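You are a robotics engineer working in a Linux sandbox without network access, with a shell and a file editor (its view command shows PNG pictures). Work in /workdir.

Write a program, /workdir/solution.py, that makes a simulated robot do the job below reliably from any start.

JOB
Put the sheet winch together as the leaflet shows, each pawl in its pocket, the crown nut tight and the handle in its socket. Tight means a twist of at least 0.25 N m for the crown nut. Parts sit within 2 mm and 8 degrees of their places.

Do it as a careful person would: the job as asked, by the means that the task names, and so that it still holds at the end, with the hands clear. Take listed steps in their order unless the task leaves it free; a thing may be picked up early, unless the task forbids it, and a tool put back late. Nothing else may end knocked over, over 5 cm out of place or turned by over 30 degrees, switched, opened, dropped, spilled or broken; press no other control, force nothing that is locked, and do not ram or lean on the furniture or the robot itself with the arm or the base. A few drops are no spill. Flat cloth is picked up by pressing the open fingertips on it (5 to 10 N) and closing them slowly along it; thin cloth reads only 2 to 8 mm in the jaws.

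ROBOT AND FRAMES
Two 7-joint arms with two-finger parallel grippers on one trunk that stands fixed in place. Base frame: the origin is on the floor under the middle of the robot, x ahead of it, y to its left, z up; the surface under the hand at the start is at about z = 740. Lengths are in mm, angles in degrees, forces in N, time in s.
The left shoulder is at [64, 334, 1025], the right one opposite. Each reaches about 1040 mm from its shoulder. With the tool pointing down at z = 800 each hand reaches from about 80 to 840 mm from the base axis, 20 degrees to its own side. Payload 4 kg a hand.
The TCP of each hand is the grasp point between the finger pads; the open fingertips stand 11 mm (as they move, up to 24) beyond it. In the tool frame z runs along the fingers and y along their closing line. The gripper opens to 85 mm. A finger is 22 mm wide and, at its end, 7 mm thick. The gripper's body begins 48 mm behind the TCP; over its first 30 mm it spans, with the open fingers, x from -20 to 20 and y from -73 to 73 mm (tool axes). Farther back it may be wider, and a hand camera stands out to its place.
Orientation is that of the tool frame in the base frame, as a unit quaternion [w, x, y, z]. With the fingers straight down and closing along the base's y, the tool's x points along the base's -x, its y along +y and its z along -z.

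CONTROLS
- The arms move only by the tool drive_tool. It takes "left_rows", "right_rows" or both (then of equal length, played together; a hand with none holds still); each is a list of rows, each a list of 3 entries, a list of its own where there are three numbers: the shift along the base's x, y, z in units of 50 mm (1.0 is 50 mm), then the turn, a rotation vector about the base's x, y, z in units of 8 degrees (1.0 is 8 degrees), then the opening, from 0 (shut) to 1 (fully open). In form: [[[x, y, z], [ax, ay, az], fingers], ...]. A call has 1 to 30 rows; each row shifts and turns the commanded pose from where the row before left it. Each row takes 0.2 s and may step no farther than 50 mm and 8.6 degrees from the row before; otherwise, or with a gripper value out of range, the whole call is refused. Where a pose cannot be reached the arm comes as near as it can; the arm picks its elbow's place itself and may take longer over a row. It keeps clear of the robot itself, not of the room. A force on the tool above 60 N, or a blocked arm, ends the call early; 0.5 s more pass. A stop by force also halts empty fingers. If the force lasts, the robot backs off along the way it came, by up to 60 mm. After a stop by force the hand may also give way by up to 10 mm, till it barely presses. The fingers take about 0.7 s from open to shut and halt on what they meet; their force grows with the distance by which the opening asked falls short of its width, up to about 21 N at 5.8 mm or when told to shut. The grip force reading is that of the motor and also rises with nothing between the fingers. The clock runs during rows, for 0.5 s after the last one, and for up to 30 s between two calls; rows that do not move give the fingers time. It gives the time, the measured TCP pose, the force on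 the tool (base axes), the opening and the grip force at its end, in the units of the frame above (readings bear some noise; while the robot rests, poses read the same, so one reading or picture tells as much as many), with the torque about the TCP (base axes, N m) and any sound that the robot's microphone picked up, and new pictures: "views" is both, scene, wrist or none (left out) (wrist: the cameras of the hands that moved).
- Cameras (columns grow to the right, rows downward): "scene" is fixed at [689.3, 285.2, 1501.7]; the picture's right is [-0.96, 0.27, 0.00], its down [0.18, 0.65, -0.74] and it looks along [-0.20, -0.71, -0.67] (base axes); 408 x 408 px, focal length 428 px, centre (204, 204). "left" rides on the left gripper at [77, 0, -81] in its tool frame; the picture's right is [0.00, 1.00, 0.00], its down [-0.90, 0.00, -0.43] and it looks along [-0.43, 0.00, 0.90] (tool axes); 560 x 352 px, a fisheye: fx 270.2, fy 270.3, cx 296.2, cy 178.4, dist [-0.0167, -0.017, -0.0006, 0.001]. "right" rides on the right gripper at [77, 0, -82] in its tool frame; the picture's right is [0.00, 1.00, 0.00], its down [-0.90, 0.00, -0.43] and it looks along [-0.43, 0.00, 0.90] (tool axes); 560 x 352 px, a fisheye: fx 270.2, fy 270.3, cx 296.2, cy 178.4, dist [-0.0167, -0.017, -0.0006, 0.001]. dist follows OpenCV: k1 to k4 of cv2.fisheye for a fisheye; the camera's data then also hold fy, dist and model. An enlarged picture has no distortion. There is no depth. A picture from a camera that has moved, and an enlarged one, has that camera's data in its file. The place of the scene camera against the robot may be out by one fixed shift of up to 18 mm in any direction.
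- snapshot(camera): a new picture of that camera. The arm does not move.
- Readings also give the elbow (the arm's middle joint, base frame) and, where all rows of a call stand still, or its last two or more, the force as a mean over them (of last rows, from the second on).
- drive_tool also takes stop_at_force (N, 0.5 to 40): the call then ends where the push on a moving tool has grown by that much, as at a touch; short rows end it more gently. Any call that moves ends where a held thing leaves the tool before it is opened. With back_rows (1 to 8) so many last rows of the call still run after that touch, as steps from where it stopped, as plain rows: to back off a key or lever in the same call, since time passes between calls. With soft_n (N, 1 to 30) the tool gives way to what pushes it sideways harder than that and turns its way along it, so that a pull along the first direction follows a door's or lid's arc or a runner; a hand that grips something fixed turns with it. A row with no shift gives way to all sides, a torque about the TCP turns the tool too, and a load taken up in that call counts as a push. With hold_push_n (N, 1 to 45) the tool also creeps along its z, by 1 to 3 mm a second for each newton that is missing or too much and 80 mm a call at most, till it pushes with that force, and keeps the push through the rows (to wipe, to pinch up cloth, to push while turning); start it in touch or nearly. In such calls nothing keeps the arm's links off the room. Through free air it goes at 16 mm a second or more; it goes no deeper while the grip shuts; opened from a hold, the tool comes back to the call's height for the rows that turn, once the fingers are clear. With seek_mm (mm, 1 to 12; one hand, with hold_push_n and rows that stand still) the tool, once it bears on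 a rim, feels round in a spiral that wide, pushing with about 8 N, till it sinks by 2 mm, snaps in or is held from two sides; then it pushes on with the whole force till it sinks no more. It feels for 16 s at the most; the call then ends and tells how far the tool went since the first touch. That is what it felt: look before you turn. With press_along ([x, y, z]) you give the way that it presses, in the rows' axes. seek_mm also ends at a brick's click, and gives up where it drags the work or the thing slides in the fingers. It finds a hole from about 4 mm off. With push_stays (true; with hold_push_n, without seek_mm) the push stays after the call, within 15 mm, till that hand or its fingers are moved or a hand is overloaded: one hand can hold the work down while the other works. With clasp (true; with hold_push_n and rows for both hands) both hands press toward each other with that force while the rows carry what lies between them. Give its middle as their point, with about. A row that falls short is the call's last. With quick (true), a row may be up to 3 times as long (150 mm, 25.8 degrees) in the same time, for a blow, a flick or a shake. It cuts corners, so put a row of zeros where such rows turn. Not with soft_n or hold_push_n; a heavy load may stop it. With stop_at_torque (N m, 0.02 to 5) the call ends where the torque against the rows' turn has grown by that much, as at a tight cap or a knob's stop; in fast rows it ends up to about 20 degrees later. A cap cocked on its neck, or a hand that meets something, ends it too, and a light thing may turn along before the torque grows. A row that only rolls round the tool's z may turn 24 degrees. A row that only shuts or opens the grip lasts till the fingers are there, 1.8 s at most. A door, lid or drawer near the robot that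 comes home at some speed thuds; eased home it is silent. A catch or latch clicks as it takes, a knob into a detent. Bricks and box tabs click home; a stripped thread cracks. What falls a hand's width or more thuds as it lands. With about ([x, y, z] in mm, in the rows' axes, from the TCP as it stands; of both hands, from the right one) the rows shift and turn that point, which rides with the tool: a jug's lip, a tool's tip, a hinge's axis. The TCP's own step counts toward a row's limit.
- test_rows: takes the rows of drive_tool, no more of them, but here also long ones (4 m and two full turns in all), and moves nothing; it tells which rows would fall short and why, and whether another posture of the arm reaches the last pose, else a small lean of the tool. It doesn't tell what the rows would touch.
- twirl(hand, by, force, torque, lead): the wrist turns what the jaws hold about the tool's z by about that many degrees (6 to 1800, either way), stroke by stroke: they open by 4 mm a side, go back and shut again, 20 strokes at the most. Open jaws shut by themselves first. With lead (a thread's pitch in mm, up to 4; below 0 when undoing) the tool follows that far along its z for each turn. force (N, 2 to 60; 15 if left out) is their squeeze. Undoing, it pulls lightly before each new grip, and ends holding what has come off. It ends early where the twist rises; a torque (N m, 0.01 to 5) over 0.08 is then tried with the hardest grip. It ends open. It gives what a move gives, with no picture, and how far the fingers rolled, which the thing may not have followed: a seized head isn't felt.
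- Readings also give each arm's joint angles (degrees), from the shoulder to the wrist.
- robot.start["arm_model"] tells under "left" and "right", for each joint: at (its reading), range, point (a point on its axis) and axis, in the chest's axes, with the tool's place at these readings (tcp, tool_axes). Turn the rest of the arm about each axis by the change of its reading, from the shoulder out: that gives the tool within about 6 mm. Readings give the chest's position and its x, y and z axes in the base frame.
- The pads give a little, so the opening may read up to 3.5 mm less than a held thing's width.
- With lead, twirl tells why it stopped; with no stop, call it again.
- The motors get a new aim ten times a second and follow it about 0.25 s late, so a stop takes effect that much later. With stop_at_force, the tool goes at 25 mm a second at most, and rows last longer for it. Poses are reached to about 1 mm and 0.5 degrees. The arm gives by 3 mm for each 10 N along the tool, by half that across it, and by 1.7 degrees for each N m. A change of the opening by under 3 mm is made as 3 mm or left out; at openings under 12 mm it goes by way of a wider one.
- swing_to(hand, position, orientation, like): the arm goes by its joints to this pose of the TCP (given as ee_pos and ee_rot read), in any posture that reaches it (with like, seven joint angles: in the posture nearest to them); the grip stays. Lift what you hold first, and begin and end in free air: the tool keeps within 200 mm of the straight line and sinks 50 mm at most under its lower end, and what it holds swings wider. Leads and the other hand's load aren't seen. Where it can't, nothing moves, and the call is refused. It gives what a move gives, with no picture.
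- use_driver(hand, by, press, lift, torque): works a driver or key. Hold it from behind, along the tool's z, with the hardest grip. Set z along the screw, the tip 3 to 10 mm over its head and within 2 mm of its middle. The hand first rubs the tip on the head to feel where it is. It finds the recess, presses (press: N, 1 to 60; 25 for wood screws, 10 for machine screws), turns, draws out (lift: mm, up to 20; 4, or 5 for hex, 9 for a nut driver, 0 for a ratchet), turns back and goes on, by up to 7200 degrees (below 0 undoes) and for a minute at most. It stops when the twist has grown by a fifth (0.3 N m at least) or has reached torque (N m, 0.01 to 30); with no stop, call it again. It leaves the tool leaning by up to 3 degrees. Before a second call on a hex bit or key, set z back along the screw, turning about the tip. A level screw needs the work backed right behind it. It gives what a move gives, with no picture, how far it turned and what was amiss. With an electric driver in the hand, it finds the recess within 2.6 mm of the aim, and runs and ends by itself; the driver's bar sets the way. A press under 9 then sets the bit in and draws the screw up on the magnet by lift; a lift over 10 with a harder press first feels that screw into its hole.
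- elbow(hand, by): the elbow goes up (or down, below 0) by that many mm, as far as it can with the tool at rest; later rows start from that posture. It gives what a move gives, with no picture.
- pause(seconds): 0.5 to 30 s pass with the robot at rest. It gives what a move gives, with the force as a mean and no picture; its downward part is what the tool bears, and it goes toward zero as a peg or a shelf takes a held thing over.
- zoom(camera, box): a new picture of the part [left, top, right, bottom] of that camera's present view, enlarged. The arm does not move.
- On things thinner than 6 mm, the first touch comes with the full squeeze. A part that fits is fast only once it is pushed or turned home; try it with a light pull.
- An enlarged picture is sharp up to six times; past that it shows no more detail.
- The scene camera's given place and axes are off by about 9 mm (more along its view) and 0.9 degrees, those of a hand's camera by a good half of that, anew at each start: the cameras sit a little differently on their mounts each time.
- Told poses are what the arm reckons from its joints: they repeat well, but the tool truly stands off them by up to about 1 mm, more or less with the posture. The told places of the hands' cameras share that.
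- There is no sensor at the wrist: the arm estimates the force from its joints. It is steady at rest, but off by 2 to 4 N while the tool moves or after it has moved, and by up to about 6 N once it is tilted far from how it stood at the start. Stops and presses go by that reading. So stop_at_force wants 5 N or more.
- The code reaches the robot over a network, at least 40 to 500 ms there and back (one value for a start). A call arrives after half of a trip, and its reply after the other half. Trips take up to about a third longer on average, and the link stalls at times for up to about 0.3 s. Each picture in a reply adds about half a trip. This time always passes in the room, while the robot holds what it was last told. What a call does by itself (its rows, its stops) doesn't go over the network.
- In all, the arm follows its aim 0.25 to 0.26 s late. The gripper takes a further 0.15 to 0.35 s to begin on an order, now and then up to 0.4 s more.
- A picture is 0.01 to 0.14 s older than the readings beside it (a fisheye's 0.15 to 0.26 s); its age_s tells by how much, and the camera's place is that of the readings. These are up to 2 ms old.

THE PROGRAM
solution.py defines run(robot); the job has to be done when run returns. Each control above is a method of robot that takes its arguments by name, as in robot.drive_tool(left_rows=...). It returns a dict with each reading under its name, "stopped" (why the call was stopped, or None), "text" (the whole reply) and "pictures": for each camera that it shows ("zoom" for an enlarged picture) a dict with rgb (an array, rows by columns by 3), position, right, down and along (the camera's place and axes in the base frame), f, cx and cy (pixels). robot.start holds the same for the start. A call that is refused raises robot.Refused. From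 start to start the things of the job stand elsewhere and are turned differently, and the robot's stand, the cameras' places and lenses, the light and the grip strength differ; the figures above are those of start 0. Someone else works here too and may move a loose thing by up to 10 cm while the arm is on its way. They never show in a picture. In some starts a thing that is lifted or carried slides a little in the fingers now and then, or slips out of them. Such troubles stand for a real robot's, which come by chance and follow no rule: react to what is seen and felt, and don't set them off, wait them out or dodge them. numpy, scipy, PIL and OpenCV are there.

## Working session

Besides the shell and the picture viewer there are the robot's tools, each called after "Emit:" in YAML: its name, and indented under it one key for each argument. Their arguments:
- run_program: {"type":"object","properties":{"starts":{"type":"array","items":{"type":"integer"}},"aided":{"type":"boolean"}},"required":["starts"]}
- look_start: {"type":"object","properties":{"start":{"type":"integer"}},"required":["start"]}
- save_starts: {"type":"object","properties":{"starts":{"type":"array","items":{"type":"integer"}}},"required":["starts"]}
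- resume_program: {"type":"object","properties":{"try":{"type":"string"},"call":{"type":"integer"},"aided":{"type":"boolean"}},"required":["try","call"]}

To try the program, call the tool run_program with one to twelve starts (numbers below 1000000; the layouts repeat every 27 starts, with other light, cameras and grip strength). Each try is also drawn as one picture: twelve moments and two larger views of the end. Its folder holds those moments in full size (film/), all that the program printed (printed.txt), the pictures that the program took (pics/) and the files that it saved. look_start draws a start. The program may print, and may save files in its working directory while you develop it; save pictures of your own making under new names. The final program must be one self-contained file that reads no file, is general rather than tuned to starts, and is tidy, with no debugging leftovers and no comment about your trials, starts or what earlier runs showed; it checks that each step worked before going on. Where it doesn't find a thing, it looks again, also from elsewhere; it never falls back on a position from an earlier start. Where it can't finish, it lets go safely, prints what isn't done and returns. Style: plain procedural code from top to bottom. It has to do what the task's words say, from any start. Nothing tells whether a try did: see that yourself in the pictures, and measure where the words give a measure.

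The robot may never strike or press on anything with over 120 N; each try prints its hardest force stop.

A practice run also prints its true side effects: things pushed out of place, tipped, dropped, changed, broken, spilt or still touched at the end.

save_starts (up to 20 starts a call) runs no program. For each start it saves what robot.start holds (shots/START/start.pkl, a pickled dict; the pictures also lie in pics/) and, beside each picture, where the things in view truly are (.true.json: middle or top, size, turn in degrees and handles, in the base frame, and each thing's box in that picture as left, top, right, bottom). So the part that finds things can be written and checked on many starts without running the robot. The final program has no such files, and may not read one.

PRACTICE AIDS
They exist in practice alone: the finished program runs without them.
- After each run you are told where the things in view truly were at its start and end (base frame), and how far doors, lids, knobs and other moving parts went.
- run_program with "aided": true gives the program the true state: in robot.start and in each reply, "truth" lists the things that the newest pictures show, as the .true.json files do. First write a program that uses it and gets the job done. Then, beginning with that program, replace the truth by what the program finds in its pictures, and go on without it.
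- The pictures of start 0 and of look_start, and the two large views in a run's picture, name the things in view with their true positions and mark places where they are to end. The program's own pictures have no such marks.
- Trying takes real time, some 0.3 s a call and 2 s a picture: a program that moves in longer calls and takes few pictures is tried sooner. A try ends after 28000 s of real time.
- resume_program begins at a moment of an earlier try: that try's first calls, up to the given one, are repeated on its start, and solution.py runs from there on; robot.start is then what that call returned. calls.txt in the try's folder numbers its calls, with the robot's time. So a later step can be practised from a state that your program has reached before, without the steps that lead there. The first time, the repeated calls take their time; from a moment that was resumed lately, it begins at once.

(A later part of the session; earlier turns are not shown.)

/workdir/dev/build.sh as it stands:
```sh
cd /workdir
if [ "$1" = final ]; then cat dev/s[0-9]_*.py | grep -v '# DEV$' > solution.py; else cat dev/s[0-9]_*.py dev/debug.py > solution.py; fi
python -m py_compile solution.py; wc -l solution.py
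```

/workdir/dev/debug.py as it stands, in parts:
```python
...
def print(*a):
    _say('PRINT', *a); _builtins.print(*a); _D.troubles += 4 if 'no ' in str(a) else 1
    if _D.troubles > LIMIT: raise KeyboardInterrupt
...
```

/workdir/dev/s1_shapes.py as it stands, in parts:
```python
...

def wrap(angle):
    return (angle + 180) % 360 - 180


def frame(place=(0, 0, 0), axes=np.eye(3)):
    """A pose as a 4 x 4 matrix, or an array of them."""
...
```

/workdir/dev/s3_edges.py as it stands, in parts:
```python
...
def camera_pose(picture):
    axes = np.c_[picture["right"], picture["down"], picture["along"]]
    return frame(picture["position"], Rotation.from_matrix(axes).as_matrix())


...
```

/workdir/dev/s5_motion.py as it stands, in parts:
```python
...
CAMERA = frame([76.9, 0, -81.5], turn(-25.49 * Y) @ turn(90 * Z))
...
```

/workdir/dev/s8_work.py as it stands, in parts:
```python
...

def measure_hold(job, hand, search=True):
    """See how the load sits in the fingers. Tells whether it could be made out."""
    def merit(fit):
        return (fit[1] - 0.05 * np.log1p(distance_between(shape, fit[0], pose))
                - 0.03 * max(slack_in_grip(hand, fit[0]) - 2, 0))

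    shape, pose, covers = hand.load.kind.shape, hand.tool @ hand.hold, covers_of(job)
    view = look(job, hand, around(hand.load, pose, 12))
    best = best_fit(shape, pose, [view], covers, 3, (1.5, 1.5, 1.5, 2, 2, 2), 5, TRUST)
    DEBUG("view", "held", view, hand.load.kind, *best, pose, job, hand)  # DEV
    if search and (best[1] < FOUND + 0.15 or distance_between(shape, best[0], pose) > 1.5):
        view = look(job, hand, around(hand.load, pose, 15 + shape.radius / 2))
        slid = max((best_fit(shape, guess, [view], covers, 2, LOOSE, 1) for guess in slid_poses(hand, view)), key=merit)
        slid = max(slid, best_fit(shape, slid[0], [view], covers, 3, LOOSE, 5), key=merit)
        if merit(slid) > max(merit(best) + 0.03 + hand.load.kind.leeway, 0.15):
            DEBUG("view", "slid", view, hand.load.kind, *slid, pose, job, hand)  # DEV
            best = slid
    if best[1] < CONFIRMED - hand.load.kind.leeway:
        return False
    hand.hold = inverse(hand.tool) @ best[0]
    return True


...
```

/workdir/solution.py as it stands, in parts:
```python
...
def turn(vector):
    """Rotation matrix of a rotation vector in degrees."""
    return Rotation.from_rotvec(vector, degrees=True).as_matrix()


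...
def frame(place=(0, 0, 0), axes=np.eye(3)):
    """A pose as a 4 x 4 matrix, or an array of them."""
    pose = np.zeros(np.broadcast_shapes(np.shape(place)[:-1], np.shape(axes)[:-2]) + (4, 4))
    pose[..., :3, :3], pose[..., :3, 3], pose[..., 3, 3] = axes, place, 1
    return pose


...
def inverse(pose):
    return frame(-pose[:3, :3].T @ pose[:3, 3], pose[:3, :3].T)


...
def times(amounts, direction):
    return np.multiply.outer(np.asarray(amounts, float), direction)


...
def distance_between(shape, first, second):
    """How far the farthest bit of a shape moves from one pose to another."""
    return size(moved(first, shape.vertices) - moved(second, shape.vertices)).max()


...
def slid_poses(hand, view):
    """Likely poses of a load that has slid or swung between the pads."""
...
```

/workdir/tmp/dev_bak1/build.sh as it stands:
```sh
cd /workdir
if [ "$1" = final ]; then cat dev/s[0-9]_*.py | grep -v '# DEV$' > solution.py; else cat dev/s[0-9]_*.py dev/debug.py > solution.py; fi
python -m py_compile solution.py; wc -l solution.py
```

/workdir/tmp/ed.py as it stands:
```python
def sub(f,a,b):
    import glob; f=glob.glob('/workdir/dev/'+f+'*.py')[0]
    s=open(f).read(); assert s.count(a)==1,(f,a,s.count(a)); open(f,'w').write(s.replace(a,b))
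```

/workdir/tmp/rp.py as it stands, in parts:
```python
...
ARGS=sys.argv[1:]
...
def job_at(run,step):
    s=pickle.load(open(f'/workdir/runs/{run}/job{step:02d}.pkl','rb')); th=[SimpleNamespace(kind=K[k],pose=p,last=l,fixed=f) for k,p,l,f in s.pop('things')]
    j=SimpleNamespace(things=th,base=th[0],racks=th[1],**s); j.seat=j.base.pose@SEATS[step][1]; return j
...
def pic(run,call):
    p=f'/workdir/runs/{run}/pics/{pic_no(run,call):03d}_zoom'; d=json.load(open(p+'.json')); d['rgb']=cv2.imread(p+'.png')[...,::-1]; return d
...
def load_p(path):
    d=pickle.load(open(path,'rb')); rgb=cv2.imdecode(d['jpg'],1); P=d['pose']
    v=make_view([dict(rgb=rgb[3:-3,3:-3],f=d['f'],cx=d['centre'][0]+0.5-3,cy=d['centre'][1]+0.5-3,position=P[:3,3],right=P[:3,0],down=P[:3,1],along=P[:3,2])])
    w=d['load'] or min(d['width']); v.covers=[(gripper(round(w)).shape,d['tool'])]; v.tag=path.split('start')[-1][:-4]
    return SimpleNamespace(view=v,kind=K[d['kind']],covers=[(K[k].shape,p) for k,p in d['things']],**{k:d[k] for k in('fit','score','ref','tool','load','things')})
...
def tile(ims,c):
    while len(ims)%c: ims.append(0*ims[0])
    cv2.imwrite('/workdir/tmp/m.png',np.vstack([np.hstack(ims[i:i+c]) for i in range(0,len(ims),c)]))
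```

```bash
cd /workdir && cat > tmp/e.py <<'EOF'
exec(open('/workdir/tmp/ed.py').read())
import re
sub('s1','''def wrap(angle):
    return (angle + 180) % 360 - 180


''','')
f='/workdir/dev/s2_kinds.py'; s=open(f).read(); s=re.sub(r'\bgrip\(', 'make_grip(', s); open(f,'w').write(s)
sub('s8','''def measure_hold(job, hand, search=True):
    """See how the load sits in the fingers. Tells whether it could be made out."""''','''def measure_hold(job, hand, widely=True):
    """See how the load sits in the fingers, if asked also far from where it was. Tells whether it was made out."""''')
sub('s8','    if search and (best','    if widely and (best')
EOF
python tmp/e.py; grep -n '.\{121,\}' dev/s[0-9]_*.py | grep -v '# DEV$' | cut -c1-200; grep -n 'wrap(' dev/s*.py tmp/{r1,r6,b1,b2,t6,t9,t11,t14,rp}.py | head; cat tmp/t6.py; cat tmp/r6.py; cat tmp/rp.py; cat tmp/t14.py
```

```text
dev/s5_motion.py:77:        if abs(np.unwrap(rolls, period=360)[-1]) < 180 or abs(short) < 10:
import sys; ARGS=sys.argv[1:]; MAIN=__name__=='__main__'; __name__='x'
exec(open('/workdir/tmp/t7.py').read()); print=_builtins.print
def go(h,goal):
    c=route(job,h,goal); DEBUG('route',h,goal,c)
    if c is None: pickle.dump(([(t.kind.name,t.pose) for t in job.things],{k:(v.kind.name if k=='load' and v else v) for k,v in vars(h).items()},goal),open('/workdir/tmp/noroute_%s.pkl'%h.name,'wb'))
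    at(h,goal)
def at(h,goal): h.tool=goal; h.joints[6]=h.roll_sign*posture(h,goal)[3]
def home(h): way=turn(np.sign(h.shoulder[1])*60*Z); return frame(h.shoulder+way@[400,0,75],way@turn(180*X))
def do(t,P,b):
    h=b.hand; at(h,home(h)); h.width=h.opening=opening_for(b.width); go(h,drawn_back(b.pose@b.grasp,APPROACH)); r=rise_to_clear(job,t,t.pose); t.pose=None
    at(h,frame(r*Z)@b.pose@b.grasp); h.load=t; h.hold=inverse(b.grasp); h.opening=0; h.width=b.width; q=P.poses[b.place]@b.grasp
    stops=frame(P.rises[b.place]*Z)@q@frame(times([0,-35,35],Y)); hid=[not in_sight((s@CAMERA)[:3,3],(s@h.hold)[None,:3,3],covers_of(job))[0] for s in stops]; stops=stops[np.argsort(strain(h,stops)+9*np.array(hid)+[0,3,3])]; go(h,next((s for s in stops if route(job,h,s)),stops[0]))
    h.load=None; t.pose=P.poses[b.place]; h.width=h.opening=opening_for(b.width); at(h,drawn_back(q,RETREAT)); go(h,home(h))
def settle(t):
    k=t.kind; e=toppled(k,t.pose[None,2,:3])[0]; R=(k.rests@k.twins[:,:3,:3]).reshape(-1,3); up=R[(R@e).argmax()]
    if angle_between(up,e)>12: up=e
    R=t.pose[:3,:3]@turn(turn_between(up,t.pose[2,:3])); t.pose=frame(np.r_[(middle_of(t)-R@k.shape.middle)[:2],job.table-(k.hull@R[2]).min()],R)
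def shove(u):
    b=plan_push(job,u)
    if b: DEBUG('PUSH',u.kind.name,b.hand.name,b.tool[:3,3],b.tool[:3,2],b.shift[:3,3]); h=b.hand; at(h,home(h)); h.width=h.opening=0; go(h,drawn_back(b.tool,RETREAT)); u.pose=frame(.8*b.shift[:3,3])@u.pose
    return b
def step(name,seat,most=4):
    job.seat=seat
    for it in range(most):
        t=next((t for t in loose(job) if t.kind.name==name),None)
        if t is None: return 'missing'
        top=on_top_of(job,t); P=seat_places(job,t,seat); b=None if top else plan_carry(job,t,P)
        if b:
            do(t,P,b)
            if P.final[b.place]: t.pose=seat; t.fixed=True; return it
            continue
        u=top or t; P=free_places(job,u); b=plan_carry(job,u,P)
        if b: do(u,P,b); settle(u)
        elif not shove(u): break
    r='FAIL %s at %s up %s'%(name,middle_of(t),t.pose[2,:3]); t.pose=seat; t.fixed=True; return r
if MAIN:
  for n in ARGS:
    job=world(n); print('WORLD',n); job.seat=job.base.pose
    for t in loose(job):
        if abs(moved(t.pose,t.kind.hull)[:,2].min()-job.table)<2.5 and angle_between((t.kind.rests@t.kind.twins[:,:3,:3]).reshape(-1,3),t.pose[2,:3]).min()<8: settle(t)
    for t in loose(job):
        if size(cloud([t])[:,:2]-job.base.pose[:2,3]).min()<70:
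            P=free_places(job,t); b=plan_carry(job,t,P); print('  => clear',t.kind.name,bool(b))
            if b: do(t,P,b); settle(t)
    for name,seat in SEATS:
        r=step(name,job.base.pose@seat)
        if r: print('  =>',name,r)
exec(open('/workdir/tmp/rp.py').read())
import resource; M=lambda:resource.getrusage(0).ru_maxrss//1024
print(M())
run=ARGS[0]; job=job_at(run,0); views=survey_views(run,job); print(M())
for t in job.things[2:]: t.pose=None
search(job,views,moved(job.base.pose, grid_of(range(-200, 351, 25), range(-520, 521, 25))),0); print(M())
"replay helpers: job_at(run,step), view_at(run,[calls],job)"
import sys,glob,json,pickle,os,time
ARGS=sys.argv[1:]
exec(''.join(open(f).read() for f in sorted(glob.glob('/workdir/dev/s[0-9]_*.py'))).replace('if len(pictures) == 1: ','')); os.chdir('/workdir/tmp'); exec(open('/workdir/dev/debug.py').read()); _D.log=sys.stdout; print=_builtins.print
K=make_kinds()
def job_at(run,step):
    s=pickle.load(open(f'/workdir/runs/{run}/job{step:02d}.pkl','rb')); th=[SimpleNamespace(kind=K[k],pose=p,last=l,fixed=f) for k,p,l,f in s.pop('things')]
    j=SimpleNamespace(things=th,base=th[0],racks=th[1],**s); j.seat=j.base.pose@SEATS[step][1]; return j
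def pic_no(run,call):
    L=[l.split() for l in open(f'/workdir/runs/{run}/calls.txt') if l[0].isdigit()]
    return sorted(int(os.path.basename(p).split('_')[0]) for p in glob.glob(f'/workdir/runs/{run}/pics/*_zoom.png'))[[int(l[0]) for l in L if l[3]=='zoom'].index(call)]
def pic(run,call):
    p=f'/workdir/runs/{run}/pics/{pic_no(run,call):03d}_zoom'; d=json.load(open(p+'.json')); d['rgb']=cv2.imread(p+'.png')[...,::-1]; return d
def view_at(run,calls,hand,width=85):
    v=make_view([pic(run,c) for c in calls]); v.told=frame(hand.offset)@v.pose; v.pose=v.told@hand.mount; v.covers=[(gripper(round(width)).shape,v.told@inverse(CAMERA))]; return v
def draw(views,items=(),S=480,cols=4):
    ims=[]
    for v in views:
        im=v.rgb[...,::-1].copy()
        for n,(sh,pose) in enumerate(items(v) if callable(items) else items):
            for u in project(v,moved(pose,sh.points[showing(v,sh,pose,[])])): cv2.circle(im,tuple(int(x*16) for x in u),8,[(255,255,0),(0,0,255),(0,255,255)][n%3],-1,cv2.LINE_AA,4)
        s=S/max(im.shape[:2]); im=cv2.resize(im,None,fx=s,fy=s,interpolation=cv2.INTER_AREA); o=np.zeros((S,S,3),np.uint8); o[:im.shape[0],:im.shape[1]]=im; cv2.putText(o,getattr(v,'tag',''),(5,20),0,.6,(0,0,255),2); ims.append(o)
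    c=min(len(ims),cols)
    while len(ims)%c: ims.append(0*ims[0])
    cv2.imwrite('/workdir/tmp/m.png',np.vstack([np.hstack(ims[i:i+c]) for i in range(0,len(ims),c)]))
def load_p(path):
    d=pickle.load(open(path,'rb')); rgb=cv2.imdecode(d['jpg'],1); P=d['pose']
    v=make_view([dict(rgb=rgb[3:-3,3:-3],f=d['f'],cx=d['centre'][0]+0.5-3,cy=d['centre'][1]+0.5-3,position=P[:3,3],right=P[:3,0],down=P[:3,1],along=P[:3,2])])
    w=d['load'] or min(d['width']); v.covers=[(gripper(round(w)).shape,d['tool'])]; v.tag=path.split('start')[-1][:-4]
    return SimpleNamespace(view=v,kind=K[d['kind']],covers=[(K[k].shape,p) for k,p in d['things']],**{k:d[k] for k in('fit','score','ref','tool','load','things')})
def survey_views(run,job,after=0,before=10**6):
    L=[l.split() for l in open(f'/workdir/runs/{run}/calls.txt') if l[0].isdigit()]; z=[int(l[0]) for l in L if l[3]=='zoom']; out=[]
    for c in z:
        if after<c<before and c-1 not in z and all(c+i in z for i in range(6)) and len(out)<8:
            p=np.array(pic(run,c)['position']); d=np.array(pic(run,c)['along']); p=p+d*(job.table-p[2])/d[2]
            best=None
            for h in [h for h in job.hands if h.calibrated]:
                v=view_at(run,range(c,c+6),h); s=sum(refine(t.kind.shape,t.pose,[v],[],.5,[.1]*6)[1] for t in located(job))
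                if best is None or s>best[0]: best=s,v
            out.append(best[1])
    return out
def crop(v,c,r,sh=None,p=None,S=300):
    u=project(v,c); s=S/2/(r*v.f/size(c-v.pose[:3,3])); M=np.c_[s*np.eye(2),S/2-s*u]; im=cv2.warpAffine((255*(v.rgb[...,::-1]/255)**.7).astype(np.uint8),M,(S,S),flags=cv2.INTER_CUBIC)
    if sh:
        for q in project(v,moved(p,sh.points[showing(v,sh,p,[])])): cv2.circle(im,tuple(int(x) for x in M@np.r_[q,1]),0,(255,255,0),-1)
    return im
def tile(ims,c):
    while len(ims)%c: ims.append(0*ims[0])
    cv2.imwrite('/workdir/tmp/m.png',np.vstack([np.hstack(ims[i:i+c]) for i in range(0,len(ims),c)]))
exec(open('/workdir/tmp/rp.py').read())
for run in ('022_start100','022_start99','025_start94'):
    job=job_at(run,16); job.things[-1].pose=job.seat
    def travel(job,hand,goal,then): print(hand.name,(inverse(job.seat)@goal)[:3,0],bool(route(job,hand,goal)), gap(hand_space(0,0,35)[2:],moved(inverse(then[0]),cloud(located(job)))).min())
    t=time.time(); go_over_post(job, job.seat[2, 3] + 11 + finger_reach(0), 0); print(time.time()-t)
```

```bash
cd /workdir && export OMP_NUM_THREADS=1 && sed -n 55,82p dev/s2_kinds.py; (time python tmp/r6.py 021_start57 > tmp/o1.txt 2>&1 &  python tmp/t6.py 025_start101 > tmp/o2.txt 2>&1; wait); cut -c1-120 tmp/o1.txt; grep -v ' plan ' tmp/o2.txt | cut -c1-150
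```

```text
def make_kinds():
    def across(width, low, high, cost=0.0):
        return make_grip((low + high) / 2 * Z, Y, width, (high - low) * Z, cost=cost)

    def plain_ring(name, shape, **options):
        width, _, height = np.ptp(shape.vertices, axis=0)
        return make_kind(name, shape, [across(width, 0, height)], 24, True, **options)

    pawl = make_shape(prism(teardrop(6, 12, 2.5), 0, 15, 0.8), spacing=1.5)
    pawl_grips = [make_grip([0, 0.5, 7.5], turn(angle * Z) @ Y, 23, 15 * Z, angle == 0) for angle in (0, -11, 11)]
    pawl_grips += [make_grip([0, -5, 7.5], X, 12, 15 * Z, False), make_grip([0, -1, 7.5], Z, 15, 10 * X, False)]
    for angle in (-33, 33, -52, 52, -71, 71):
        line = turn(angle * Z) @ Y
        ends = pawl.vertices[np.argsort(pawl.vertices @ line)[[0, -1]]]
        pawl_grips.append(make_grip([*ends.mean(0)[:2], 7.5], line, np.ptp(ends @ line), 15 * Z, False, 6))
    feeder_grips = [make_grip(4.5 * Z, turn(angle * Z) @ Y, 46, 9 * Z) for angle in (0, -25, 25, -48, 48)]
    feeder_grips += [make_grip([-35, 0, 4.5], Y, 18, 9 * Z, cost=1), make_grip([-12, 0, 4.5], X, 70, 9 * Z, cost=1),
                     make_grip([-24, 0, 4.5], Z, 9, 18 * Y, False), make_grip([0, 18, 4.5], Z, 9, 9 * Y, False),
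                     make_grip([0, -17, 4.5], Z, 9, 11 * Y, False)]
    handle_grips = [make_grip([x, 0, 5.5], line, width, contact, cost=abs(x - 78) / 12) for x in (50, 65, 78, 92, 110)
                    for line, width, contact in ((Y, 28 - x / 25, 11 * Z), (Z, 11, 22 * Y))]
    handle_grips += [make_grip([150, 0, 55], turn(angle * Z) @ X, 26.8, 30 * Z, False, 8) for angle in (0, 45, 90, 135)]
    kinds = [make_kind("base", winch_base(), turns=4),
             make_kind("racks", racks()),
             make_kind("leaflet", leaflet_stand(), spacing=6),
             make_kind("pawl", pawl, pawl_grips, flips=True),
             make_kind("spindle", winch_spindle(), [across(20, 75, 97)], 8, lift=8, leeway=0.05),
             plain_ring("thrust washer", ring(15.35, 25.5, 4), lift=17),
121
359
   9 c0 t0 found leaflet [991.9 -67.5 872.6] up [0. 0. 1.] 0.39 0
  27 c0 t0 found stripper ring [ 496.9 -482.   744. ] up [0. 0. 1.] 0.61 0
  28 c0 t0 found wide-bore jaw [ 497.5 -263.4  746.3] up [0. 0. 1.] 0.51 0
  28 c0 t0 found roller bearing [494.6  29.1 749.9] up [ 0. -0.  1.] 0.48 0
  29 c0 t0 found bearing spacer [ 784.7 -186.4  743.6] up [ 0. -0.  1.] 0.48 0
  30 c0 t0 found roller bearing [ 540.8 -166.6  750.1] up [-0. -0.  1.] 0.46 0
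  31 c0 t0 found feeder arm [794.1 -80.7 743.1] up [-0.4 -0.   0.9] 0.41 0
  32 c0 t0 found handle [ 590.4 -275.6  753. ] up [-0.   1.   0.1] 0.4 0
  32 c0 t0 found spindle [ 770.6 -280.2  795. ] up [ 0. -0.  1.] 0.39 0
  33 c0 t0 found drum [649.2 299.  766.9] up [0. 0. 1.] 0.38 0
  34 c0 t0 found crown jaw [ 665.7 -309.6  745.6] up [ 0. -0.  1.] 0.34 0
  35 c0 t0 found crown nut [ 845.5 -358.8  743.9] up [-0. -0.  1.] 0.33 0
  37 c0 t0 found nylon washer [760.8 145.8 757.2] up [-0. -0.  1.] 0.56 0
  38 c0 t0 found thrust washer [760.7 224.9 757.4] up [-0.  0.  1.] 0.41 0
  43 c0 t0 found pawl [580.6 -10.6 746.2] up [0. 0. 1.] 0.34 0
  43 c0 t0 found pawl [663.8 188.  746.2] up [0. 0. 1.] 0.33 0
  44 c0 t0 found pawl [634.9   5.6 746.2] up [0. 0. 1.] 0.31 0
390
WORLD 025_start101
   3 c0 t0 NO PLAN pawl True
   7 c0 t0 ASIDE pawl right cost 8.98 w 12.0 lean 0 0 hold [-1.5  0.  21.5] at [562.8  62.  769.7] to [521.  121.3 740.7] [-0. -0.  1.]
  => pawl 1
  33 c0 t0 NO PLAN feeder arm True
  34 c0 t0 NO PLAN feeder arm False
  34 c0 t0 PUSH feeder arm left [778.1 190.3 781.6] [ 0.3 -0.  -1. ] [ 22.5 -39.    0. ]
  => feeder arm 1
real	0m45.261s
user	0m43.796s
sys	0m0.655s
```

```bash
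cd /workdir && export OMP_NUM_THREADS=1 && cat > tmp/t15.py <<'EOF'
exec(open('/workdir/tmp/rp.py').read())
job=job_at('027_start103',5); h=job.hands[0]
way = turn(np.sign(h.shoulder[1]) * 60 * Z); goal = frame(h.shoulder + way @ [400, 0, 75], way @ turn(180 * X)); hand=h
a=[frame(np.r_[hand.tool[:2, 3] + share * (hand.shoulder - hand.tool[:3, 3])[:2], goal[2, 3]], hand.tool[:3, :3]) for share in (0.1, 0.3, -0.2)]
inward, rise = (hand.shoulder - hand.tool[:3, 3]) * [1, 1, 0], goal[2, 3] - hand.tool[2, 3]
print(np.allclose(a, frame(times([0.1, 0.3, -0.2], inward) + rise * Z) @ hand.tool))
d=load_p(sorted(glob.glob('/workdir/runs/027_start103/p*_held.pkl'))[0])
h.tool=d.tool; h.load=SimpleNamespace(kind=d.kind); h.hold=inverse(d.tool)@d.ref; h.grip_width=d.load
print([round(distance_between(d.kind.shape,p,d.fit),1) for p in slid_poses(h,d.view)])
EOF
python tmp/t15.py; python tmp/t14.py; sh dev/build.sh final; grep -c DEBUG solution.py; grep -n '#' solution.py | grep -v -- '-----'; python tmp/lint.py | grep -v shadows
```

```text
True
[np.float64(30.4), np.float64(30.1), np.float64(0.4), np.float64(29.2), np.float64(5.4), np.float64(1.2), np.float64(21.9), np.float64(21.3), np.float64(26.8), np.float64(21.0)]
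right [-0.3  0.9  0. ] True 21.043402
0.17099976539611816
right [-0.4  0.9 -0. ] True 21.043514
0.31320905685424805
left [0.4 0.9 0. ] True 21.043304
0.3589611053466797
1832 solution.py
0
93:# A solid is a stack of closed rings of vertices; a shape is a list of solids.
1796:# The leaflet's steps: each part with its seat in the frame of the winch's base.
unused globals {'run'}
```

```bash
cd /workdir && grep -c DEBUG solution.py; wc -l solution.py; ls runs | tail -3; cp solution.py tmp/final_v1.py
```

```text
0
1832 solution.py
027_start107
027_start128
028_start100
```

Emit:
run_program:
  starts: [135,137,140,143,149,154]

```text
start 135: the program ran to its end; ended at 1131 s after 479 calls; force stops 0; side effects: none; picture: runs/029_start135/film.png
truly, at the start (base frame, mm): pawl middle [467.0, -287.0, 747.0], turned 0.0 degrees; pawl middle [814.0, -468.0, 747.0], turned 65.0 degrees; pawl middle [612.0, -397.0, 747.0], turned -167.0 degrees; pawl middle [772.0, -484.0, 747.0], turned 15.0 degrees; winch spindle middle [488.0, -672.0, 796.0], turned -135.0 degrees; thrust washer middle [837.0, -307.0, 759.0], turned -129.0 degrees; roller bearing middle [315.0, -466.0, 751.0], turned 125.0 degrees; bearing spacer middle [851.0, -202.0, 745.0], turned -2.0 degrees; roller bearing middle [882.0, -489.0, 751.0], turned -18.0 degrees; winch drum middle [576.0, -196.0, 768.0], turned -67.0 degrees; wide-bore jaw middle [373.0, -595.0, 748.0], turned -158.0 degrees; stripper ring middle [287.0, -655.0, 745.0], turned 148.0 degrees; crown jaw middle [197.0, -754.0, 747.0], turned -99.0 degrees; nylon washer middle [777.0, -371.0, 759.0], turned -134.0 degrees; feeder arm middle [706.0, -424.0, 767.0], turned -135.0 degrees; winch handle middle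 [614.0, -566.0, 781.0], turned 57.0 degrees
truly, at the end (base frame, mm): pawl middle [509.0, -514.0, 776.0], turned -90.0 degrees; pawl middle [509.0, -447.0, 776.0], turned 90.0 degrees; pawl middle [543.0, -480.0, 776.0], turned 0.0 degrees; pawl middle [476.0, -481.0, 776.0], turned -180.0 degrees; winch spindle middle [509.0, -481.0, 860.0], turned -89.0 degrees; roller bearing middle [510.0, -481.0, 796.0], turned -139.0 degrees; bearing spacer middle [509.0, -481.0, 812.0], turned 130.0 degrees; roller bearing middle [509.0, -481.0, 828.0], turned 101.0 degrees; winch drum middle [509.0, -482.0, 802.0], turned -87.0 degrees; wide-bore jaw middle [509.0, -481.0, 839.0], turned -142.0 degrees; stripper ring middle [509.0, -482.0, 841.0], turned 129.0 degrees; crown jaw middle [509.0, -481.0, 854.0], turned -86.0 degrees; nylon washer middle [509.0, -481.0, 863.0], turned 147.0 degrees; feeder arm middle [501.0, -472.0, 857.0], turned -137.0 degrees; winch handle middle [455.0, -536.0, 937.0], turned -135.0 degrees; crown nut middle [509.0, -481.0, 880.0], turned -33.0 degrees
Trying again: the pawl was not gripped
The winch is together.

start 137: the program ran to its end; ended at 879 s after 400 calls; force stops 0; side effects: none; picture: runs/029_start137/film.png
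truly, at the start (base frame, mm): pawl middle [673.0, 468.0, 747.0], turned 40.0 degrees; pawl middle [507.0, 497.0, 747.0], turned 159.0 degrees; pawl middle [465.0, 474.0, 747.0], turned -44.0 degrees; pawl middle [325.0, 447.0, 747.0], turned -158.0 degrees; winch spindle middle [778.0, 382.0, 796.0], turned -45.0 degrees; thrust washer middle [414.0, 736.0, 759.0], turned -46.0 degrees; roller bearing middle [608.0, 532.0, 751.0], turned 127.0 degrees; bearing spacer middle [350.0, 647.0, 745.0], turned 43.0 degrees; roller bearing middle [706.0, 385.0, 751.0], turned -141.0 degrees; winch drum middle [230.0, 663.0, 768.0], turned 142.0 degrees; wide-bore jaw middle [622.0, 168.0, 748.0], turned 142.0 degrees; stripper ring middle [937.0, 368.0, 745.0], turned 34.0 degrees; crown jaw middle [662.0, 286.0, 747.0], turned -65.0 degrees; nylon washer middle [464.0, 674.0, 759.0], turned -44.0 degrees; feeder arm middle [376.0, 547.0, 745.0], turned -140.0 degrees; winch handle middle [826.0, 255.0, 781.0], turned 144.0 degrees
truly, at the end (base frame, mm): pawl middle [586.0, 437.0, 776.0], turned 90.0 degrees; pawl middle [620.0, 403.0, 776.0], turned -1.0 degrees; pawl middle [553.0, 402.0, 776.0], turned 180.0 degrees; pawl middle [587.0, 369.0, 776.0], turned -90.0 degrees; winch spindle middle [587.0, 403.0, 860.0], turned 37.0 degrees; thrust washer middle [586.0, 404.0, 783.0], turned -105.0 degrees; roller bearing middle [587.0, 403.0, 828.0], turned 39.0 degrees; bearing spacer middle [586.0, 404.0, 812.0], turned -12.0 degrees; roller bearing middle [587.0, 403.0, 796.0], turned -156.0 degrees; winch drum middle [587.0, 403.0, 802.0], turned 0.0 degrees; wide-bore jaw middle [587.0, 403.0, 839.0], turned 171.0 degrees; stripper ring middle [587.0, 403.0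, 841.0], turned 84.0 degrees; crown jaw middle [586.0, 403.0, 854.0], turned -44.0 degrees; nylon washer middle [587.0, 403.0, 863.0], turned -71.0 degrees; feeder arm middle [578.0, 395.0, 857.0], turned -46.0 degrees; winch handle middle [641.0, 348.0, 937.0], turned -46.0 degrees
Trying again: the pawl was not gripped
The winch is together.

start 140: the program ran to its end; ended at 1314 s after 495 calls; force stops 0; side effects: none; picture: runs/029_start140/film.png
truly, at the start (base frame, mm): pawl middle [476.0, 185.0, 747.0], turned 157.0 degrees; pawl middle [554.0, 113.0, 747.0], turned -163.0 degrees; pawl middle [563.0, 210.0, 747.0], turned -110.0 degrees; pawl middle [777.0, 402.0, 747.0], turned 7.0 degrees; winch spindle middle [770.0, -180.0, 796.0], turned -90.0 degrees; thrust washer middle [760.0, 333.0, 759.0], turned -92.0 degrees; roller bearing middle [498.0, 251.0, 751.0], turned -10.0 degrees; bearing spacer middle [655.0, 139.0, 745.0], turned 122.0 degrees; roller bearing middle [815.0, 20.0, 751.0], turned 71.0 degrees; winch drum middle [553.0, 368.0, 768.0], turned 74.0 degrees; wide-bore jaw middle [480.0, 100.0, 748.0], turned 165.0 degrees; stripper ring middle [539.0, -310.0, 745.0], turned 8.0 degrees; crown jaw middle [598.0, -429.0, 747.0], turned -143.0 degrees; nylon washer middle [760.0, 245.0, 759.0], turned -90.0 degrees; feeder arm middle [757.0, -75.0, 745.0], turned -33.0 degrees; winch handle middle [516.0, -136.0, 754.0], turned 101.0 degrees
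truly, at the end (base frame, mm): pawl middle [626.0, -7.0, 776.0], turned 134.0 degrees; pawl middle [673.0, -6.0, 776.0], turned 46.0 degrees; pawl middle [674.0, -53.0, 776.0], turned -45.0 degrees; pawl middle [626.0, -54.0, 776.0], turned -135.0 degrees; winch spindle middle [650.0, -30.0, 860.0], turned -51.0 degrees; thrust washer middle [650.0, -30.0, 783.0], turned 137.0 degrees; roller bearing middle [650.0, -30.0, 828.0], turned 137.0 degrees; bearing spacer middle [650.0, -30.0, 812.0], turned 148.0 degrees; winch drum middle [651.0, -30.0, 802.0], turned 106.0 degrees; wide-bore jaw middle [650.0, -29.0, 839.0], turned 150.0 degrees; stripper ring middle [650.0, -30.0, 841.0], turned 80.0 degrees; crown jaw middle [650.0, -30.0, 854.0], turned -153.0 degrees; nylon washer middle [650.0, -30.0, 863.0], turned -119.0 degrees; feeder arm middle [638.0, -30.0, 857.0], turned -91.0 degrees; winch handle middle [651.0, -107.0, 937.0], turned -89.0 degrees; crown nut middle [650.0, -30.0, 880.0], turned -12.0 degrees
Trying again: the crown nut is not tight
The winch is together.

start 143: the program ran to its end; ended at 1457 s after 564 calls; force stops 0; side effects: none; picture: runs/029_start143/film.png
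truly, at the start (base frame, mm): pawl middle [482.0, 401.0, 747.0], turned 168.0 degrees; pawl middle [737.0, 182.0, 747.0], turned -47.0 degrees; pawl middle [544.0, 6.0, 747.0], turned -5.0 degrees; pawl middle [536.0, 176.0, 747.0], turned 49.0 degrees; winch spindle middle [770.0, -80.0, 796.0], turned -90.0 degrees; thrust washer middle [760.0, 430.0, 759.0], turned -90.0 degrees; roller bearing middle [493.0, -83.0, 751.0], turned 43.0 degrees; bearing spacer middle [609.0, 164.0, 745.0], turned -100.0 degrees; roller bearing middle [625.0, 274.0, 751.0], turned -36.0 degrees; winch drum middle [562.0, 488.0, 768.0], turned 14.0 degrees; wide-bore jaw middle [622.0, -270.0, 748.0], turned -116.0 degrees; stripper ring middle [475.0, -217.0, 745.0], turned 52.0 degrees; crown jaw middle [673.0, -135.0, 747.0], turned 18.0 degrees; nylon washer middle [754.0, 351.0, 759.0], turned -90.0 degrees; feeder arm middle [767.0, 106.0, 759.0], turned 34.0 degrees; winch handle middle [697.0, 15.0, 792.0], turned -163.0 degrees
truly, at the end (base frame, mm): pawl middle [626.0, 45.0, 776.0], turned -134.0 degrees; pawl middle [673.0, 94.0, 776.0], turned 45.0 degrees; pawl middle [674.0, 46.0, 776.0], turned -45.0 degrees; pawl middle [626.0, 93.0, 776.0], turned 135.0 degrees; winch spindle middle [650.0, 70.0, 860.0], turned -50.0 degrees; thrust washer middle [650.0, 70.0, 783.0], turned -140.0 degrees; roller bearing middle [650.0, 69.0, 828.0], turned -173.0 degrees; bearing spacer middle [650.0, 70.0, 812.0], turned 155.0 degrees; roller bearing middle [650.0, 70.0, 796.0], turned -34.0 degrees; winch drum middle [650.0, 69.0, 802.0], turned 150.0 degrees; wide-bore jaw middle [650.0, 70.0, 839.0], turned 177.0 degrees; stripper ring middle [650.0, 70.0, 841.0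], turned 44.0 degrees; crown jaw middle [650.0, 70.0, 854.0], turned 76.0 degrees; nylon washer middle [650.0, 70.0, 863.0], turned -127.0 degrees; feeder arm middle [638.0, 70.0, 857.0], turned -90.0 degrees; winch handle middle [651.0, -8.0, 937.0], turned -90.0 degrees
Trying again: the roller bearing slipped out of the fingers
Trying again: the handle slipped out of the fingers
The winch is together.

start 149: the program ran to its end; ended at 1123 s after 503 calls; force stops 0; side effects: none; picture: runs/029_start149/film.png
truly, at the start (base frame, mm): pawl middle [557.0, 205.0, 747.0], turned -136.0 degrees; pawl middle [450.0, 557.0, 747.0], turned -157.0 degrees; pawl middle [481.0, 382.0, 747.0], turned -73.0 degrees; winch spindle middle [742.0, 417.0, 796.0], turned -45.0 degrees; thrust washer middle [374.0, 771.0, 759.0], turned -45.0 degrees; roller bearing middle [275.0, 749.0, 751.0], turned 86.0 degrees; bearing spacer middle [409.0, 343.0, 745.0], turned 32.0 degrees; roller bearing middle [421.0, 443.0, 751.0], turned -146.0 degrees; winch drum middle [243.0, 578.0, 768.0], turned -101.0 degrees; wide-bore jaw middle [514.0, 291.0, 748.0], turned 16.0 degrees; stripper ring middle [642.0, 326.0, 745.0], turned -2.0 degrees; crown jaw middle [792.0, 88.0, 747.0], turned 142.0 degrees; nylon washer middle [427.0, 711.0, 759.0], turned -46.0 degrees; feeder arm middle [535.0, 694.0, 749.0], turned 124.0 degrees; winch handle middle [632.0, 516.0, 790.0], turned -92.0 degrees; crown nut middle [871.0, 207.0, 745.0], turned 162.0 degrees
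truly, at the end (base frame, mm): pawl middle [585.0, 439.0, 776.0], turned 0.0 degrees; pawl middle [518.0, 438.0, 776.0], turned -180.0 degrees; pawl middle [552.0, 405.0, 776.0], turned -90.0 degrees; winch spindle middle [551.0, 439.0, 860.0], turned 106.0 degrees; thrust washer middle [551.0, 439.0, 783.0], turned -94.0 degrees; roller bearing middle [552.0, 438.0, 828.0], turned -98.0 degrees; bearing spacer middle [552.0, 439.0, 812.0], turned 46.0 degrees; roller bearing middle [552.0, 438.0, 796.0], turned 6.0 degrees; winch drum middle [551.0, 438.0, 802.0], turned 167.0 degrees; wide-bore jaw middle [552.0, 438.0, 839.0], turned 30.0 degrees; stripper ring middle [552.0, 438.0, 841.0], turned -49.0 degrees; crown jaw middle [551.0, 439.0, 854.0], turned 75.0 degrees; nylon washer middle [551.0, 439.0, 863.0], turned -69.0 degrees; feeder arm middle [543.0, 430.0, 857.0], turned -45.0 degrees; winch handle middle [604.0, 382.0, 936.0], turned -47.0 degrees; crown nut middle [551.0, 439.0, 880.0], turned -105.0 degrees
Trying again: the pawl was not gripped
Trying again: the spindle slipped out of the fingers
The winch is together.

start 154: the program ran to its end; ended at 1306 s after 527 calls; force stops 0; side effects: none; picture: runs/029_start154/film.png
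truly, at the start (base frame, mm): pawl middle [499.0, 175.0, 747.0], turned -124.0 degrees; pawl middle [698.0, 269.0, 747.0], turned 148.0 degrees; pawl middle [543.0, -226.0, 747.0], turned -90.0 degrees; pawl middle [538.0, -185.0, 747.0], turned 83.0 degrees; winch spindle middle [770.0, -280.0, 796.0], turned -90.0 degrees; thrust washer middle [757.0, 237.0, 759.0], turned -93.0 degrees; roller bearing middle [617.0, -239.0, 751.0], turned 156.0 degrees; bearing spacer middle [532.0, -83.0, 745.0], turned 170.0 degrees; roller bearing middle [637.0, -34.0, 751.0], turned 118.0 degrees; winch drum middle [612.0, 199.0, 768.0], turned 78.0 degrees; wide-bore jaw middle [632.0, 68.0, 748.0], turned 28.0 degrees; stripper ring middle [576.0, -371.0, 745.0], turned -44.0 degrees; crown jaw middle [795.0, -127.0, 747.0], turned -165.0 degrees; nylon washer middle [757.0, 141.0, 759.0], turned -89.0 degrees; feeder arm middle [804.0, 30.0, 750.0], turned 24.0 degrees; winch handle middle [639.0, -381.0, 781.0], turned -92.0 degrees
truly, at the end (base frame, mm): pawl middle [626.0, -107.0, 776.0], turned 135.0 degrees; pawl middle [626.0, -154.0, 776.0], turned -134.0 degrees; pawl middle [674.0, -153.0, 776.0], turned -45.0 degrees; pawl middle [673.0, -106.0, 776.0], turned 45.0 degrees; winch spindle middle [650.0, -130.0, 860.0], turned -48.0 degrees; thrust washer middle [650.0, -130.0, 783.0], turned -1.0 degrees; roller bearing middle [650.0, -131.0, 828.0], turned 146.0 degrees; bearing spacer middle [650.0, -131.0, 812.0], turned 136.0 degrees; roller bearing middle [650.0, -131.0, 796.0], turned 119.0 degrees; winch drum middle [650.0, -131.0, 802.0], turned 74.0 degrees; wide-bore jaw middle [650.0, -130.0, 839.0], turned 52.0 degrees; stripper ring middle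 [650.0, -130.0, 841.0], turned -38.0 degrees; crown jaw middle [650.0, -130.0, 854.0], turned -164.0 degrees; nylon washer middle [650.0, -130.0, 863.0], turned -123.0 degrees; feeder arm middle [638.0, -130.0, 857.0], turned -91.0 degrees; winch handle middle [650.0, -208.0, 937.0], turned -90.0 degrees
Trying again: the pawl was not gripped
The winch is together.
```

View /workdir/runs/029_start149/film.png

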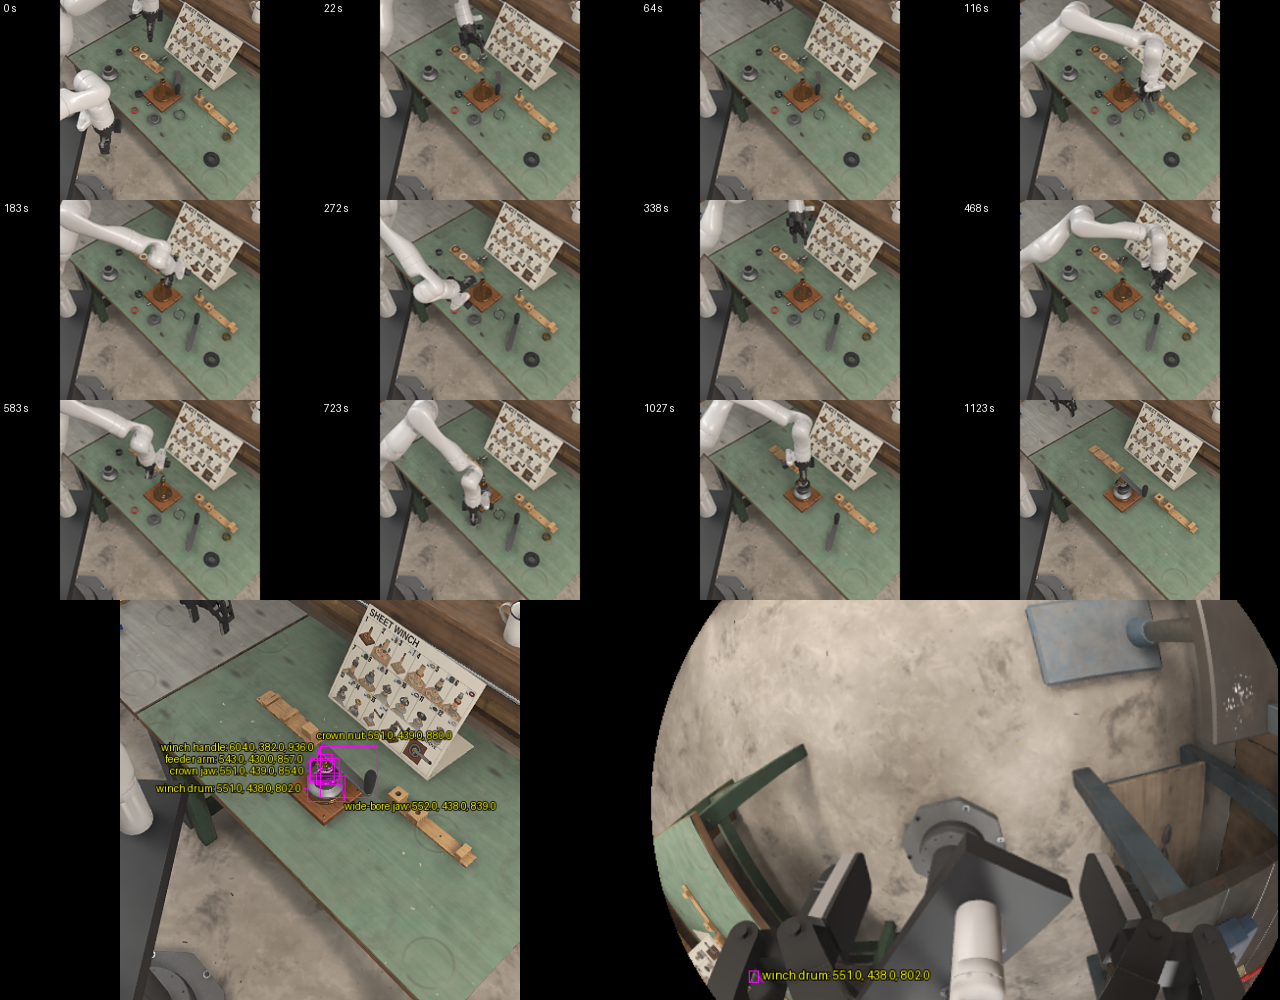

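```bash
cd /workdir; for s in 135 137 140 143 149 154; do echo == $s; grep -n twirl runs/029_start$s/calls.txt | cut -c1-330; done; ls runs/029_start140
```

```text
== 135
450:450 998.4 s twirl
451:451 1067.0 s twirl
== 137
372:372 750.5 s twirl
373:373 819.8 s twirl
== 140
452:452 918.6 s twirl
453:453 981.0 s twirl
454:454 1051.7 s twirl
455:455 1117.8 s twirl
462:462 1200.3 s twirl
463:463 1245.6 s twirl
== 143
502:502 1237.0 s twirl
503:503 1307.7 s twirl
== 149
464:464 965.6 s twirl
465:465 1027.3 s twirl
466:466 1049.2 s twirl
== 154
485:485 1148.4 s twirl
486:486 1217.9 s twirl
calls.txt
film
film.png
pics
printed.txt
solution.py
```

```bash
cd /workdir && export OMP_NUM_THREADS=1 && sed -n 436,470p runs/029_start140/calls.txt | tr '\n' ';'; cat > tmp/r7.py <<'EOF'
exec(open('/workdir/tmp/rp.py').read())
run=ARGS[0]; a,b=int(ARGS[1]),int(ARGS[2]); S=int(ARGS[3]) if len(ARGS)>3 else 400
L=[l.split() for l in open(f'/workdir/runs/{run}/calls.txt') if l[0].isdigit()]; ims=[]
for c in [int(l[0]) for l in L if l[3]=='zoom' and a<=int(l[0])<=b]:
    d=pic(run,c); im=cv2.resize((255*(d['rgb'][...,::-1]/255)**.7).astype(np.uint8),(S,S),interpolation=cv2.INTER_AREA); cv2.putText(im,str(c),(5,20),0,.6,(0,0,255),2); ims.append(im); print(c,np.array(d['position']),(camera_pose(d)@inverse(CAMERA))[:3,3])
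tile(ims,min(len(ims),1280//S))
EOF
python tmp/r7.py 029_start140 440 468 600
```

```text
436 828.2 s zoom;437 833.1 s drive_tool;438 835.1 s drive_tool;439 837.2 s drive_tool;440 837.8 s test_rows;441 843.0 s drive_tool;442 843.1 s zoom;443 843.3 s zoom;444 847.2 s drive_tool;445 847.2 s zoom;446 849.6 s drive_tool;447 851.8 s drive_tool;448 851.8 s zoom;449 852.2 s test_rows;450 853.8 s drive_tool;451 856.5 s drive_tool;452 918.6 s twirl;453 981.0 s twirl;454 1051.7 s twirl;455 1117.8 s twirl;456 1119.4 s drive_tool;457 1121.5 s drive_tool;458 1121.6 s zoom;459 1122.0 s test_rows;460 1127.8 s drive_tool;461 1130.6 s drive_tool;462 1200.3 s twirl;463 1245.6 s twirl;464 1247.2 s drive_tool;465 1249.3 s drive_tool;466 1249.4 s zoom;467 1253.4 s test_rows;468 1258.4 s drive_tool;469 1258.4 s zoom;470 1263.2 s drive_tool;442 [ 717.3    8.3 1026.8] [650.4 -29.7 945.3]
443 [ 717.4    8.2 1026.6] [650.5 -29.8 945.1]
445 [716.2   7.9 987.7] [650.3 -29.8 905.3]
448 [ 716.     8.3 1022.8] [650.1 -29.4 940.4]
458 [ 587.8  -72.5 1016.8] [651.2 -29.4 935. ]
466 [ 728.1  -32.7 1015.9] [650.9 -29.7 934.8]
```

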